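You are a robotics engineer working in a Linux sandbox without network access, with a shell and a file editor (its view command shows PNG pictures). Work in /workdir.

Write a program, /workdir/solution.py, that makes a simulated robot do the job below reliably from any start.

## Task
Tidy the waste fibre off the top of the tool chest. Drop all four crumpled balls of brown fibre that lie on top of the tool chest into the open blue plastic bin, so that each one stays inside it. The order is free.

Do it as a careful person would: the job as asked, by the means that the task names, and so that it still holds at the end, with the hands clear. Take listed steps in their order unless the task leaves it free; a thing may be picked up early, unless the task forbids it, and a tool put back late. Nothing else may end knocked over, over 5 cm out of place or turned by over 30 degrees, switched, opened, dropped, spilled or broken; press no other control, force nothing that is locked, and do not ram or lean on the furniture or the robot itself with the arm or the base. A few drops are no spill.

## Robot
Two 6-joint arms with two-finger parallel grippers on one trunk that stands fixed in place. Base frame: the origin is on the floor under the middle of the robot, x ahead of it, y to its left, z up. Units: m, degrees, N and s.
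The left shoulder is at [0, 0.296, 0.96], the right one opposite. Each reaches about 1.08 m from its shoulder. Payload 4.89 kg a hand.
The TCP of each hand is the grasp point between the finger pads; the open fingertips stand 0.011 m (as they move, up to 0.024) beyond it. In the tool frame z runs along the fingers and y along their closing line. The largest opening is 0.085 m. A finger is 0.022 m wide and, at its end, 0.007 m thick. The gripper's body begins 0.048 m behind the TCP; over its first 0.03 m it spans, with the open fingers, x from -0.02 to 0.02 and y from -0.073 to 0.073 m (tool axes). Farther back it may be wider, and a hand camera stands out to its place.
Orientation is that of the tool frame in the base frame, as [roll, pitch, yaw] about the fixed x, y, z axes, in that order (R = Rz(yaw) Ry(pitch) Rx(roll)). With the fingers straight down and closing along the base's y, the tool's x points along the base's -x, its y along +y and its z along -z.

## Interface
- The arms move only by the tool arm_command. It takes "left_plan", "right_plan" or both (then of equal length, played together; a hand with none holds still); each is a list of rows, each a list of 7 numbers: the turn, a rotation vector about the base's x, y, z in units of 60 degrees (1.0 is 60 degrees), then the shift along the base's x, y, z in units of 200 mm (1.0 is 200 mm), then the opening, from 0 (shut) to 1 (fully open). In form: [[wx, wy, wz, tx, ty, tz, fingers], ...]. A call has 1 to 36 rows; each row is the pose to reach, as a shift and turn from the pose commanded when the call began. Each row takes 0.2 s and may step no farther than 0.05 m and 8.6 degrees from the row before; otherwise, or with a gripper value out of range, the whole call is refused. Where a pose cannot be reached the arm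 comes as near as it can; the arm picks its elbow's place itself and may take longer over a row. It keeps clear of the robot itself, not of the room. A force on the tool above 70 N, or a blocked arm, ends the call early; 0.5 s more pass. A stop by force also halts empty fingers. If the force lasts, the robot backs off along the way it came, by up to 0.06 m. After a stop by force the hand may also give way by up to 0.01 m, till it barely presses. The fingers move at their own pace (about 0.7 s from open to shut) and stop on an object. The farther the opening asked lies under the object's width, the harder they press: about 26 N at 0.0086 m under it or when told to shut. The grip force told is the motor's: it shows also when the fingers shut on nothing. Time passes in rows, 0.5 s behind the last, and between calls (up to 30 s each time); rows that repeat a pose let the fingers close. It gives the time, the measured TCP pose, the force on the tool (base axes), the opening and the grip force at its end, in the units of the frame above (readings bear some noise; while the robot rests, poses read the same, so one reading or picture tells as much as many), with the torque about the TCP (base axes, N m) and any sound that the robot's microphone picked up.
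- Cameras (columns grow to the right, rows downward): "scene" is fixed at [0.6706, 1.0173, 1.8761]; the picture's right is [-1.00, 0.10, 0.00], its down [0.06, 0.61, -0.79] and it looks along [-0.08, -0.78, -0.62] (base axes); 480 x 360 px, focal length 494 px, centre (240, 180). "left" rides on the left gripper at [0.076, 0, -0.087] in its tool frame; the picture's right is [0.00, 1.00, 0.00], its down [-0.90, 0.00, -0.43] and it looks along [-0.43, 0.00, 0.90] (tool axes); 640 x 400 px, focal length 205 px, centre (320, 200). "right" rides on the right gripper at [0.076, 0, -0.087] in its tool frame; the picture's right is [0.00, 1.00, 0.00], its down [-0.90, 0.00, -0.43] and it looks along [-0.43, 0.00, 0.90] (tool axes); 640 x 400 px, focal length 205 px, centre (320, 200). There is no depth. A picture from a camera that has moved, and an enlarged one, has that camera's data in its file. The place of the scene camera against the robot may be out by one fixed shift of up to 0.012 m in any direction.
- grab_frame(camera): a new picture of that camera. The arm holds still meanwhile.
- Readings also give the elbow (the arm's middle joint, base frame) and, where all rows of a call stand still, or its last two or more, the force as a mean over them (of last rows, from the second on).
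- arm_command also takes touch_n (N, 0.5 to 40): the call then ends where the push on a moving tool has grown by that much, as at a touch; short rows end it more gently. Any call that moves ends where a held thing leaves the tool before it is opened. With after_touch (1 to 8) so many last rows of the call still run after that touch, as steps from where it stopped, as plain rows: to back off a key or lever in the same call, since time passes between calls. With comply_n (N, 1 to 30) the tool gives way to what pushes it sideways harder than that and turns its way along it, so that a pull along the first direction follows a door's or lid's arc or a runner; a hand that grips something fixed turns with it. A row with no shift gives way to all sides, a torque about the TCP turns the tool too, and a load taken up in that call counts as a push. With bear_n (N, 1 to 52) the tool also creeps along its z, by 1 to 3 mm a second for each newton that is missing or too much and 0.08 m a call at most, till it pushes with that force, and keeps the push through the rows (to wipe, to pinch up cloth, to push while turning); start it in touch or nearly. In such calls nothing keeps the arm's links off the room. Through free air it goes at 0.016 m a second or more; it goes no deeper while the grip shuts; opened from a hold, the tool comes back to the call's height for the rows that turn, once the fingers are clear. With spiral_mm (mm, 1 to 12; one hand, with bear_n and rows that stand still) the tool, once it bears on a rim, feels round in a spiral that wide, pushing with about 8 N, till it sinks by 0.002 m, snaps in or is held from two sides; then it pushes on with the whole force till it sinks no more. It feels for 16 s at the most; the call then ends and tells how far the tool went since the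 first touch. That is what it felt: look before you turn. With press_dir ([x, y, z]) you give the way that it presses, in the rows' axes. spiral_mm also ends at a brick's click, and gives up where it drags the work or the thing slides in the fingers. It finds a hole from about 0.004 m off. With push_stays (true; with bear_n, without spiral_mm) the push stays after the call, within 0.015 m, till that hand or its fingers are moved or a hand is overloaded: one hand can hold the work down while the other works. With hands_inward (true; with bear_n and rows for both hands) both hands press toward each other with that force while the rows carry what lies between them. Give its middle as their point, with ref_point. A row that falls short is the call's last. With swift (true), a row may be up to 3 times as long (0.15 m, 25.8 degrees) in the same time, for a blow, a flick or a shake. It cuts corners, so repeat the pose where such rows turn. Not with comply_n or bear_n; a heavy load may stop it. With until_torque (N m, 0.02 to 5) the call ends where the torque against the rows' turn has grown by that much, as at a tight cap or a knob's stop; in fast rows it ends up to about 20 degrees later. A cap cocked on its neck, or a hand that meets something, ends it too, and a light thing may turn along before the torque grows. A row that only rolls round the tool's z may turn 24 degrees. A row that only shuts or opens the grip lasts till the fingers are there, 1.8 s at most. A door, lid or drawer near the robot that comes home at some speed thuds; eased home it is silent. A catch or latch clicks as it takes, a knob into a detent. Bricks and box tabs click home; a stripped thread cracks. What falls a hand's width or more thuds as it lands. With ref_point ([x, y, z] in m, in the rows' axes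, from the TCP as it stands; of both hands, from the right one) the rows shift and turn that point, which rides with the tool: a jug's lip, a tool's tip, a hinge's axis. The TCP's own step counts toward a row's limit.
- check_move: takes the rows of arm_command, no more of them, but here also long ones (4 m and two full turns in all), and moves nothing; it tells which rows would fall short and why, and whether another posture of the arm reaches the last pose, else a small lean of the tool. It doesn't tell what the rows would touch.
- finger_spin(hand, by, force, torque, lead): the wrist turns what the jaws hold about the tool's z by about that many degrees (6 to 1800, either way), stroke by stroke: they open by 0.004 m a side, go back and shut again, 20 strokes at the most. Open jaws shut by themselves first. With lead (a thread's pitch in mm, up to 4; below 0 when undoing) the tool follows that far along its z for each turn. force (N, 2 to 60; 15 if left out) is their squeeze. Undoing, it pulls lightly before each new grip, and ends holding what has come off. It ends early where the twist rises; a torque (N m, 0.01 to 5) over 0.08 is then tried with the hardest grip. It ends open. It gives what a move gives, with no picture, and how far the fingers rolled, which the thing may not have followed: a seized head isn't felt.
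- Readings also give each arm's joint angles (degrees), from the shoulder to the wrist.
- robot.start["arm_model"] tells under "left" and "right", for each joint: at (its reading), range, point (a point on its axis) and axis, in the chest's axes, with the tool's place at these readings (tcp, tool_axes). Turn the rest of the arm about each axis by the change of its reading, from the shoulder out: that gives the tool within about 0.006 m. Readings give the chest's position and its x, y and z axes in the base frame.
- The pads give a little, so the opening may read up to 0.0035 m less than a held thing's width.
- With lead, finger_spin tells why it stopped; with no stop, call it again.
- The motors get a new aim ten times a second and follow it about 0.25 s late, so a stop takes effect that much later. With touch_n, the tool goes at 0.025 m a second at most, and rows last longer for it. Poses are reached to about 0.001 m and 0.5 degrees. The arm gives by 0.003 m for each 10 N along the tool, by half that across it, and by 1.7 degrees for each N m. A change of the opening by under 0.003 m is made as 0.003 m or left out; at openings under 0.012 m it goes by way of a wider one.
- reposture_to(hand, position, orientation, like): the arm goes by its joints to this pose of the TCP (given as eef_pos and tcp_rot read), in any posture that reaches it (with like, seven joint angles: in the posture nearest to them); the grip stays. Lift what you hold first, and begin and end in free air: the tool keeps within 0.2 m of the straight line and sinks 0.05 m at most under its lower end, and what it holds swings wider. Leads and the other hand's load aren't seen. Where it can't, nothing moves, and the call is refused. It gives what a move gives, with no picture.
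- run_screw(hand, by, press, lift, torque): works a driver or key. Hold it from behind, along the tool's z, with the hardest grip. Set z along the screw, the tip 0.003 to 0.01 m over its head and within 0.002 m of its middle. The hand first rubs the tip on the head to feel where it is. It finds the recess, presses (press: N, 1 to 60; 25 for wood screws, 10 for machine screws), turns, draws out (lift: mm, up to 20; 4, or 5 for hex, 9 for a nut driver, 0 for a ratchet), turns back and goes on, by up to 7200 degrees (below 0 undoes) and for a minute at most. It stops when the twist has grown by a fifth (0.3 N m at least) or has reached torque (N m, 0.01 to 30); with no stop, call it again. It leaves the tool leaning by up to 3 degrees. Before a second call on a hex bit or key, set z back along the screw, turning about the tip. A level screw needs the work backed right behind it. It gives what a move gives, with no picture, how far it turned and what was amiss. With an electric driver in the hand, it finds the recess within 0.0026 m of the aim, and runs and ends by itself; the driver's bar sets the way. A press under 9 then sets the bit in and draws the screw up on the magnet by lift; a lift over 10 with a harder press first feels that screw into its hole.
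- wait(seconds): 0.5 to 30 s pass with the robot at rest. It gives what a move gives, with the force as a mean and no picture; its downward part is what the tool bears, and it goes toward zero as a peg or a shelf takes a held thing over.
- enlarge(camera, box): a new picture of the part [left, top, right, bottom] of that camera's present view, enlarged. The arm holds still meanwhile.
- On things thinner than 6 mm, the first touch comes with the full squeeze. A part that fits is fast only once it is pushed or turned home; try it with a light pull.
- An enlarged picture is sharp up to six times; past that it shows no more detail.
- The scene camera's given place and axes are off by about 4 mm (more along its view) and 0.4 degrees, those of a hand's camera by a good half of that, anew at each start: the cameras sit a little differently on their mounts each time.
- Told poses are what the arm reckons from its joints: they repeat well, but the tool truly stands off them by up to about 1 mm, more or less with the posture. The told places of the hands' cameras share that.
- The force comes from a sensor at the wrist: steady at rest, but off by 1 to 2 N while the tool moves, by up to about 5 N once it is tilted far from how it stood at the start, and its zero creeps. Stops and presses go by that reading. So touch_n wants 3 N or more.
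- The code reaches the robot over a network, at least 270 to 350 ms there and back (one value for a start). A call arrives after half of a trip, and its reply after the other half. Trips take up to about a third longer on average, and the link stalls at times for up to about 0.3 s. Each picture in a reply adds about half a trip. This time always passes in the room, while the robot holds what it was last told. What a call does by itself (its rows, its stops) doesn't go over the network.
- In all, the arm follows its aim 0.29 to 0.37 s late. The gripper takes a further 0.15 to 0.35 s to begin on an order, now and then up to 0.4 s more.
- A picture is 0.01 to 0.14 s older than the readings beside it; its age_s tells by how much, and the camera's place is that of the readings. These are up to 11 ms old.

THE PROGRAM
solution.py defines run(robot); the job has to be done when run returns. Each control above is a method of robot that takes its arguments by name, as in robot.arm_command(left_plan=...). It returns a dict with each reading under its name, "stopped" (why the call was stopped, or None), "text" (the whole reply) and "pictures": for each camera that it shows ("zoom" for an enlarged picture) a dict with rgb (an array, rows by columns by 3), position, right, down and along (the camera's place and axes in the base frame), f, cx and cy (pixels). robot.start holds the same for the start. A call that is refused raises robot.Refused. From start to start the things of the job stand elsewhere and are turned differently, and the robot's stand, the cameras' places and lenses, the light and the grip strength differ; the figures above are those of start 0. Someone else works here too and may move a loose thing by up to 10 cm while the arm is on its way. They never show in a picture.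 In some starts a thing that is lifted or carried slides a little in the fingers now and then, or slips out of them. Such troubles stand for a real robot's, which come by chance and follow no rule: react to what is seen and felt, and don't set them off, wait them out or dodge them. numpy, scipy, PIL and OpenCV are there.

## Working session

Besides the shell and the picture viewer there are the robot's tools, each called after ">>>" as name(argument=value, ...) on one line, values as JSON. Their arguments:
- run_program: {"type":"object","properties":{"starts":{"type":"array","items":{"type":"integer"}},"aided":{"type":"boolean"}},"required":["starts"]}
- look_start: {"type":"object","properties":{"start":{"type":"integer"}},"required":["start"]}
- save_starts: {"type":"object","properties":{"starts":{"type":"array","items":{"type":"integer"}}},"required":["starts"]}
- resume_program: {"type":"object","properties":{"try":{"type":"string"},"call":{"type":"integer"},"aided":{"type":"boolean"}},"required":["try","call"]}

Start 0 reads:
t: 0.0
left_eef_pos: [0.3681, 0.1219, 1.3089]
left_tcp_rot: [180.0, 0.0, -179.9]
left_force: [0.0, 0.0, 0.0]
left_moment: [0.0, 0.0, 0.0]
left_grip_width: 0.0853
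left_gripper_force: 0.1
left_joint angles: [25.8, -6.3, 0.0, 70.9, 64.6, 89.9, 25.9]
left_elbow: [0.0149, 0.4341, 1.3821]
right_eef_pos: [0.4261, -0.2081, 1.2761]
right_tcp_rot: [180.0, 0.1, -180.0]
right_force: [0.0, 0.0, 0.0]
right_moment: [0.0, 0.0, 0.0]
right_grip_width: 0.0853
right_gripper_force: 0.1
right_joint angles: [11.6, -8.9, 0.0, 78.3, 69.4, 90.0, 11.6]
right_elbow: [-0.0059, -0.426, 1.3801]
chest position: [-0.0001, -0.0, 0.9598]
chest axes: [[1.0, 0.0, 0.0], [0.0, 1.0, 0.0], [0.0, 0.0, 1.0]]
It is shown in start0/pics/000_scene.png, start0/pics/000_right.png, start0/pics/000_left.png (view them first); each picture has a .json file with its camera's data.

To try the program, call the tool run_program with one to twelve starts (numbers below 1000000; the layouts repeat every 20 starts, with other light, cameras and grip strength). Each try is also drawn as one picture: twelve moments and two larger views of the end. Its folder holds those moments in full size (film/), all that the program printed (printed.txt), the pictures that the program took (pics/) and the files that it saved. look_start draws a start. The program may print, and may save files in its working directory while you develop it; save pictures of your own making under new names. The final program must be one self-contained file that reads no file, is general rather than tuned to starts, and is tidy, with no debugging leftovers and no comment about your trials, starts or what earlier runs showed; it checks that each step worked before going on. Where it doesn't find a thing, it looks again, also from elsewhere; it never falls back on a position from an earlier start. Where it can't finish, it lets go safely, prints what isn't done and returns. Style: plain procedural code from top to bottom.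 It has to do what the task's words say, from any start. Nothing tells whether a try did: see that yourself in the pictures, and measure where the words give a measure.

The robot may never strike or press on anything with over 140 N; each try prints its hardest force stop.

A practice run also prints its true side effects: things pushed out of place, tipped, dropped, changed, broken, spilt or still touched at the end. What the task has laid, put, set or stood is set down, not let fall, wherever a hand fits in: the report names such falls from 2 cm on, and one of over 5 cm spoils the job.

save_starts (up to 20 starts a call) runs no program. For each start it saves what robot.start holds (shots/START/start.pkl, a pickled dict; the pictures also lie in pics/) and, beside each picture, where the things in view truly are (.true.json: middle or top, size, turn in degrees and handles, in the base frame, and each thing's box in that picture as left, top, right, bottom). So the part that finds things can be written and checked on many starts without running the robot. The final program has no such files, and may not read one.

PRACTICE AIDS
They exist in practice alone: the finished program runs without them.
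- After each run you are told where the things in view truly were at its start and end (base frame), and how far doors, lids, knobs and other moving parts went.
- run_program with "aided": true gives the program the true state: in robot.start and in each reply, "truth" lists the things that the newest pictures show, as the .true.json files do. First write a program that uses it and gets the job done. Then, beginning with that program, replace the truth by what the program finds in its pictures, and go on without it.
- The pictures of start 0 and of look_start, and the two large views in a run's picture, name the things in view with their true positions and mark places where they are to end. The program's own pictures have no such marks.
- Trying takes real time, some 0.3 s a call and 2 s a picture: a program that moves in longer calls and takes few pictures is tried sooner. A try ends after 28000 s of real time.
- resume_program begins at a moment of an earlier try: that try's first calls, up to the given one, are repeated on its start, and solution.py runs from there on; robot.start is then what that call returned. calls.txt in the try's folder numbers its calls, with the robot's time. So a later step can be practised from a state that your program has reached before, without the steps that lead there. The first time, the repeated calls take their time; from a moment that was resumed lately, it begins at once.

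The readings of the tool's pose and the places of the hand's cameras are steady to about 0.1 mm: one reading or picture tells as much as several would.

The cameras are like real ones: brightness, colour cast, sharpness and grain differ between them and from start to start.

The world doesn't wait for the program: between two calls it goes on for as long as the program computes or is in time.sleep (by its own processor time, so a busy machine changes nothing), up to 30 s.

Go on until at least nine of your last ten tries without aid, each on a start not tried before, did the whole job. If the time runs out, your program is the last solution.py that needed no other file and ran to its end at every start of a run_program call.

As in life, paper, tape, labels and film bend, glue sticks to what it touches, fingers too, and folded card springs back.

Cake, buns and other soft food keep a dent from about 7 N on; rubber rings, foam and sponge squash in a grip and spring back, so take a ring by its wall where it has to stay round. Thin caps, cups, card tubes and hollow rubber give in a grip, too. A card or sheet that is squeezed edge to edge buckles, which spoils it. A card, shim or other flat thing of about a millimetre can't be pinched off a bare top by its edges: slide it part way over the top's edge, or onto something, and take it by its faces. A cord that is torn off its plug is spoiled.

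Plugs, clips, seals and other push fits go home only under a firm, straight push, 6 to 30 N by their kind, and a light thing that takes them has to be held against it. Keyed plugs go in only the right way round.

```bash
cd /workdir; ls -laR . | head -50; cat start0/pics/*.json; nproc; free -g; python3 -V; python3 -c "import cv2, scipy, numpy; print(cv2.__version__, scipy.__version__, numpy.__version__)"
```

```text
.:
total 16
drwxr-xr-x  4 agent agent 4096 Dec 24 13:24 .
drwxr-xr-x 22 root  root  4096 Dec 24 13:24 ..
drwxr-xr-x  2 agent agent 4096 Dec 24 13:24 pics
drwxr-xr-x  3 agent agent 4096 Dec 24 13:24 start0

./pics:
total 8
drwxr-xr-x 2 agent agent 4096 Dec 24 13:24 .
drwxr-xr-x 4 agent agent 4096 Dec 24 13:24 ..

./start0:
total 12
drwxr-xr-x 3 agent agent 4096 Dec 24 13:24 .
drwxr-xr-x 4 agent agent 4096 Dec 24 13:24 ..
drwxr-xr-x 2 agent agent 4096 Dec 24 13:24 pics

./start0/pics:
total 976
drwxr-xr-x 2 agent agent   4096 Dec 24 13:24 .
drwxr-xr-x 3 agent agent   4096 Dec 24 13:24 ..
-rw-r--r-- 1 agent agent    196 Jan  1  1970 000_left.json
-rw-r--r-- 1 agent agent 309360 Jan  1  1970 000_left.png
-rw-r--r-- 1 agent agent    189 Jan  1  1970 000_right.json
-rw-r--r-- 1 agent agent 383045 Jan  1  1970 000_right.png
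-rw-r--r-- 1 agent agent    198 Jan  1  1970 000_scene.json
-rw-r--r-- 1 agent agent 280775 Jan  1  1970 000_scene.png
{"position": [0.2925, 0.121, 1.3955], "right": [-0.0011, 1.0, -0.0007], "down": [0.9027, 0.0013, 0.4303], "along": [0.4303, -0.0002, -0.9027], "f": 204.6, "cx": 320.0, "cy": 200.0, "age_s": 0.033}{"position": [0.3497, -0.2088, 1.3617], "right": [0.0001, 1.0, 0.0], "down": [0.902, -0.0001, 0.4317], "along": [0.4317, -0.0, -0.902], "f": 204.6, "cx": 320.0, "cy": 200.0, "age_s": 0.029}{"position": [0.6706, 1.0173, 1.8761], "right": [-0.9952, 0.0978, 0.0], "down": [0.0603, 0.6129, -0.7879], "along": [-0.0771, -0.7841, -0.6158], "f": 494.5, "cx": 240.0, "cy": 180.0, "age_s": 0.045}2
               total        used        free      shared  buff/cache   available
Mem:               3           0           3           0           0           3
Swap:              0           0           0
Python 3.13.15
4.12.0 1.16.1 2.3.5
```

View /workdir/start0/pics/000_scene.png

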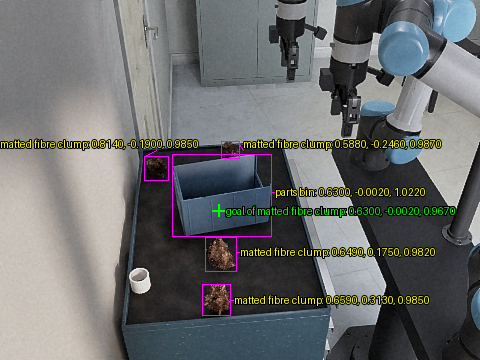

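View /workdir/start0/pics/000_right.png

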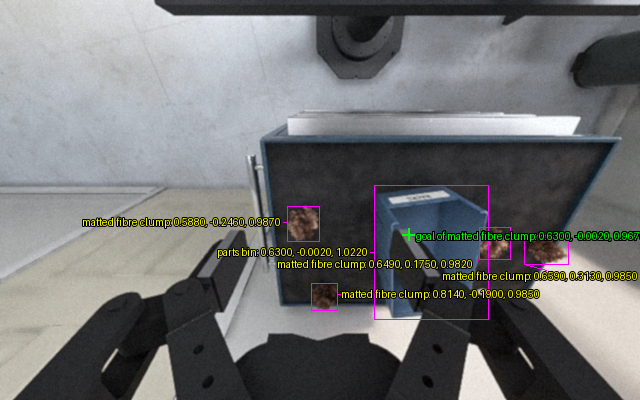

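View /workdir/start0/pics/000_left.png

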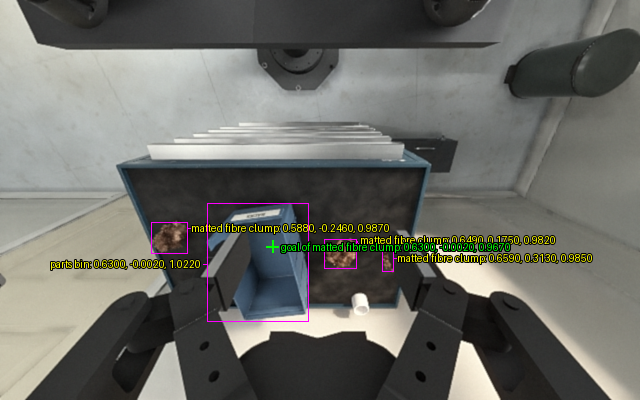

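>>> save_starts(starts=[0,1,2,3,4,5,6,7,8,9,10,11,12,13,14,15,16,17,18,19])

```text
shots/0: start.pkl, pics/000_scene.true.json, pics/000_right.true.json, pics/000_left.true.json
shots/1: start.pkl, pics/000_scene.true.json, pics/000_right.true.json, pics/000_left.true.json
shots/2: start.pkl, pics/000_scene.true.json, pics/000_right.true.json, pics/000_left.true.json
shots/3: start.pkl, pics/000_scene.true.json, pics/000_right.true.json, pics/000_left.true.json
shots/4: start.pkl, pics/000_scene.true.json, pics/000_right.true.json, pics/000_left.true.json
shots/5: start.pkl, pics/000_scene.true.json, pics/000_right.true.json, pics/000_left.true.json
shots/6: start.pkl, pics/000_scene.true.json, pics/000_right.true.json, pics/000_left.true.json
shots/7: start.pkl, pics/000_scene.true.json, pics/000_right.true.json, pics/000_left.true.json
shots/8: start.pkl, pics/000_scene.true.json, pics/000_right.true.json, pics/000_left.true.json
shots/9: start.pkl, pics/000_scene.true.json, pics/000_right.true.json, pics/000_left.true.json
shots/10: start.pkl, pics/000_scene.true.json, pics/000_right.true.json, pics/000_left.true.json
shots/11: start.pkl, pics/000_scene.true.json, pics/000_right.true.json, pics/000_left.true.json
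shots/12: start.pkl, pics/000_scene.true.json, pics/000_right.true.json, pics/000_left.true.json
shots/13: start.pkl, pics/000_scene.true.json, pics/000_right.true.json, pics/000_left.true.json
shots/14: start.pkl, pics/000_scene.true.json, pics/000_right.true.json, pics/000_left.true.json
shots/15: start.pkl, pics/000_scene.true.json, pics/000_right.true.json, pics/000_left.true.json
shots/16: start.pkl, pics/000_scene.true.json, pics/000_right.true.json, pics/000_left.true.json
shots/17: start.pkl, pics/000_scene.true.json, pics/000_right.true.json, pics/000_left.true.json
shots/18: start.pkl, pics/000_scene.true.json, pics/000_right.true.json, pics/000_left.true.json
shots/19: start.pkl, pics/000_scene.true.json, pics/000_right.true.json, pics/000_left.true.json
```

```bash
cd /workdir; ls -R shots/0; cat shots/0/pics/*.true.json; python3 -c "
import pickle
d=pickle.load(open('shots/0/start.pkl','rb'))
for k,v in d.items():
    if k=='pictures':
        for c,p in v.items(): print(c,{a:(b.shape if a=='rgb' else b) for a,b in p.items()})
    else: print(k,':',v)
"
```

```text
shots/0:
pics
start.pkl

shots/0/pics:
000_left.json
000_left.png
000_left.true.json
000_right.json
000_right.png
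000_right.true.json
000_scene.json
000_scene.png
000_scene.true.json
{"time_s": 0.0, "things": [{"name": "matted fibre clump", "centre": [0.588, -0.246, 0.987], "size": [0.044, 0.043, 0.055], "yaw": -18.0, "tilt": 0, "foot_top_z": [0.96, 1.015], "box": [151, 222, 187, 253]}, {"name": "parts bin", "centre": [0.63, -0.002, 1.022], "size": [0.15, 0.235, 0.125], "yaw": -82.0, "tilt": 0, "foot_top_z": [0.96, 1.085], "handles": [[0.517, -0.019, 1.025]], "box": [207, 203, 308, 321]}, {"name": "matted fibre clump", "centre": [0.814, -0.19, 0.985], "size": [0.054, 0.054, 0.049], "yaw": -106.0, "tilt": 0, "foot_top_z": [0.96, 1.009]}, {"name": "matted fibre clump", "centre": [0.649, 0.175, 0.982], "size": [0.064, 0.051, 0.047], "yaw": 104.0, "tilt": 6, "foot_top_z": [0.955, 1.008], "box": [324, 239, 356, 268]}, {"name": "matted fibre clump", "centre": [0.659, 0.313, 0.985], "size": [0.04, 0.053, 0.053], "yaw": 178.0, "tilt": 5, "foot_top_z": [0.956, 1.014], "box": [382, 248, 393, 271]}]}{"time_s": 0.0, "things": [{"name": "matted fibre clump", "centre": [0.588, -0.246, 0.987], "size": [0.044, 0.043, 0.055], "yaw": -18.0, "tilt": 0, "foot_top_z": [0.96, 1.015], "box": [287, 206, 319, 241]}, {"name": "parts bin", "centre": [0.63, -0.002, 1.022], "size": [0.15, 0.235, 0.125], "yaw": -82.0, "tilt": 0, "foot_top_z": [0.96, 1.085], "handles": [[0.517, -0.019, 1.025]], "box": [374, 185, 488, 319]}, {"name": "matted fibre clump", "centre": [0.814, -0.19, 0.985], "size": [0.054, 0.054, 0.049], "yaw": -106.0, "tilt": 0, "foot_top_z": [0.96, 1.009], "box": [311, 283, 337, 310]}, {"name": "matted fibre clump", "centre": [0.649, 0.175, 0.982], "size": [0.064, 0.051, 0.047], "yaw": 104.0, "tilt": 6, "foot_top_z": [0.955, 1.008], "box": [479, 227, 510, 259]}, {"name": "matted fibre clump", "centre":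 [0.659, 0.313, 0.985], "size": [0.04, 0.053, 0.053], "yaw": 178.0, "tilt": 5, "foot_top_z": [0.956, 1.014], "box": [524, 235, 568, 264]}]}{"time_s": 0.0, "things": [{"name": "matted fibre clump", "centre": [0.588, -0.246, 0.987], "size": [0.044, 0.043, 0.055], "yaw": -18.0, "tilt": 0, "foot_top_z": [0.96, 1.015], "box": [221, 141, 239, 158]}, {"name": "parts bin", "centre": [0.63, -0.002, 1.022], "size": [0.15, 0.235, 0.125], "yaw": -82.0, "tilt": 0, "foot_top_z": [0.96, 1.085], "handles": [[0.517, -0.019, 1.025]], "box": [172, 154, 271, 236]}, {"name": "matted fibre clump", "centre": [0.814, -0.19, 0.985], "size": [0.054, 0.054, 0.049], "yaw": -106.0, "tilt": 0, "foot_top_z": [0.96, 1.009], "box": [144, 156, 168, 180]}, {"name": "matted fibre clump", "centre": [0.649, 0.175, 0.982], "size": [0.064, 0.051, 0.047], "yaw": 104.0, "tilt": 6, "foot_top_z": [0.955, 1.008], "box": [205, 237, 236, 271]}, {"name": "matted fibre clump", "centre": [0.659, 0.313, 0.985], "size": [0.04, 0.053, 0.053], "yaw": 178.0, "tilt": 5, "foot_top_z": [0.956, 1.014], "box": [202, 284, 230, 315]}]}stopped : None
text : t: 0.0
left_eef_pos: [0.3681, 0.1219, 1.3089]
left_tcp_rot: [180.0, 0.0, -179.9]
left_force: [0.0, 0.0, 0.0]
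left_moment: [0.0, 0.0, 0.0]
left_grip_width: 0.0853
left_gripper_force: 0.1
left_joint angles: [25.8, -6.3, 0.0, 70.9, 64.6, 89.9, 25.9]
left_elbow: [0.0149, 0.4341, 1.3821]
right_eef_pos: [0.4261, -0.2081, 1.2761]
right_tcp_rot: [180.0, 0.1, -180.0]
right_force: [0.0, 0.0, 0.0]
right_moment: [0.0, 0.0, 0.0]
right_grip_width: 0.0853
right_gripper_force: 0.1
right_joint angles: [11.6, -8.9, 0.0, 78.3, 69.4, 90.0, 11.6]
right_elbow: [-0.0059, -0.426, 1.3801]
chest position: [-0.0001, -0.0, 0.9598]
chest axes: [[1.0, 0.0, 0.0], [0.0, 1.0, 0.0], [0.0, 0.0, 1.0]]
t : 0.0
left_eef_pos : [0.3681, 0.1219, 1.3089]
left_tcp_rot : [180.0, 0.0, -179.9]
left_force : [0.0, 0.0, 0.0]
left_moment : [0.0, 0.0, 0.0]
left_grip_width : 0.0853
left_gripper_force : 0.1
left_joint angles : [25.8, -6.3, 0.0, 70.9, 64.6, 89.9, 25.9]
left_elbow : [0.0149, 0.4341, 1.3821]
right_eef_pos : [0.4261, -0.2081, 1.2761]
right_tcp_rot : [180.0, 0.1, -180.0]
right_force : [0.0, 0.0, 0.0]
right_moment : [0.0, 0.0, 0.0]
right_grip_width : 0.0853
right_gripper_force : 0.1
right_joint angles : [11.6, -8.9, 0.0, 78.3, 69.4, 90.0, 11.6]
right_elbow : [-0.0059, -0.426, 1.3801]
chest position : [-0.0001, -0.0, 0.9598]
chest axes : [[1.0, 0.0, 0.0], [0.0, 1.0, 0.0], [0.0, 0.0, 1.0]]
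scene {'position': array([0.6706, 1.0173, 1.8761]), 'right': array([-0.9952,  0.0978,  0.    ]), 'down': array([ 0.0603,  0.6129, -0.7879]), 'along': array([-0.0771, -0.7841, -0.6158]), 'f': 494.5, 'cx': 240.0, 'cy': 180.0, 'age_s': 0.045, 'rgb': (360, 480, 3)}
right {'position': array([ 0.3497, -0.2088,  1.3617]), 'right': array([1.e-04, 1.e+00, 0.e+00]), 'down': array([ 9.020e-01, -1.000e-04,  4.317e-01]), 'along': array([ 0.4317, -0.    , -0.902 ]), 'f': 204.6, 'cx': 320.0, 'cy': 200.0, 'age_s': 0.029, 'rgb': (400, 640, 3)}
left {'position': array([0.2925, 0.121 , 1.3955]), 'right': array([-1.1e-03,  1.0e+00, -7.0e-04]), 'down': array([0.9027, 0.0013, 0.4303]), 'along': array([ 4.303e-01, -2.000e-04, -9.027e-01]), 'f': 204.6, 'cx': 320.0, 'cy': 200.0, 'age_s': 0.033, 'rgb': (400, 640, 3)}
arm_model : {'left': {'at': [25.85, -6.31, 0.0, 70.86, 64.56, 89.95, 25.9], 'range': [[-170.0, 170.0], [-95.0, 112.0], [0.0, 0.0], [2.0, 164.0], [-66.0, 273.0], [-170.0, 170.0], [-175.0, 175.0]], 'point': [[0.06, 0.42, 0.0], [-0.0002, 0.2958, 0.0], [-0.0002, 0.2958, 0.0], [0.0149, 0.4341, 0.4224], [0.3334, 0.2798, 0.5909], [0.2781, 0.1655, 0.5909], [0.368, 0.1218, 0.4909]], 'axis': [[0.0, 0.0, -1.0], [0.436, 0.9, 0.0], [0.0, 0.0, 0.0], [0.436, 0.9, 0.0], [-0.436, -0.9, 0.0], [0.9, -0.436, 0.0001], [0.0003, 0.0008, 1.0]], 'slides': [False, False, False, False, False, False, False], 'tcp': [0.368, 0.1217, 0.3488], 'tool_axes': [[-1.0, -0.0009, 0.0003], [-0.0009, 1.0, -0.0008], [-0.0003, -0.0008, -1.0]]}, 'right': {'at': [11.59, -8.9, 0.0, 78.26, 69.42, 90.02, 11.62], 'range': [[-170.0, 170.0], [-95.0, 112.0], [0.0, 0.0], [2.0, 164.0], [-66.0, 273.0], [-170.0, 170.0], [-175.0, 175.0]], 'point': [[0.06, -0.42, 0.0], [0.0323, -0.2848, 0.0], [0.0323, -0.2848, 0.0], [-0.0058, -0.4264, 0.4199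], [0.3536, -0.3526, 0.558], [0.3281, -0.2282, 0.558], [0.4261, -0.2082, 0.4581]], 'axis': [[0.0, 0.0, 1.0], [-0.2009, 0.9796, 0.0], [0.0, 0.0, 0.0], [-0.2009, 0.9796, 0.0], [0.2009, -0.9796, 0.0], [-0.9796, -0.2009, -0.001], [0.001, -0.0002, -1.0]], 'slides': [False, False, False, False, False, False, False], 'tcp': [0.4263, -0.2082, 0.3161], 'tool_axes': [[-1.0, 0.0004, -0.001], [0.0004, 1.0, -0.0002], [0.001, -0.0002, -1.0]]}}
```

```bash
cd /workdir; mkdir -p dev; cat > dev/sheet.py <<'E'
import pickle,sys,numpy as np,cv2
def sheet(ims,cols,out):
    h,w=ims[0].shape[:2]
    while len(ims)%cols: ims.append(np.zeros_like(ims[0]))
    cv2.imwrite(out,np.vstack([np.hstack(ims[i:i+cols]) for i in range(0,len(ims),cols)])[:,:,::-1])
if __name__=='__main__':
  for cam,cols,n in(('scene',4,12),('left',3,9),('right',3,9)):
    for k in range(0,20,n):
        ims=[]
        for s in range(k,min(20,k+n)):
            d=pickle.load(open(f'shots/{s}/start.pkl','rb'))
            im=np.array(d['pictures'][cam]['rgb']).copy()
            cv2.putText(im,str(s),(5,20),0,0.7,(255,255,0),2)
            ims.append(im)
        sheet(ims,cols,f'dev/sheet_{cam}_{k}.png')
E
python3 dev/sheet.py; ls dev
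```

```text
sheet.py
sheet_left_0.png
sheet_left_18.png
sheet_left_9.png
sheet_right_0.png
sheet_right_18.png
sheet_right_9.png
sheet_scene_0.png
sheet_scene_12.png
```

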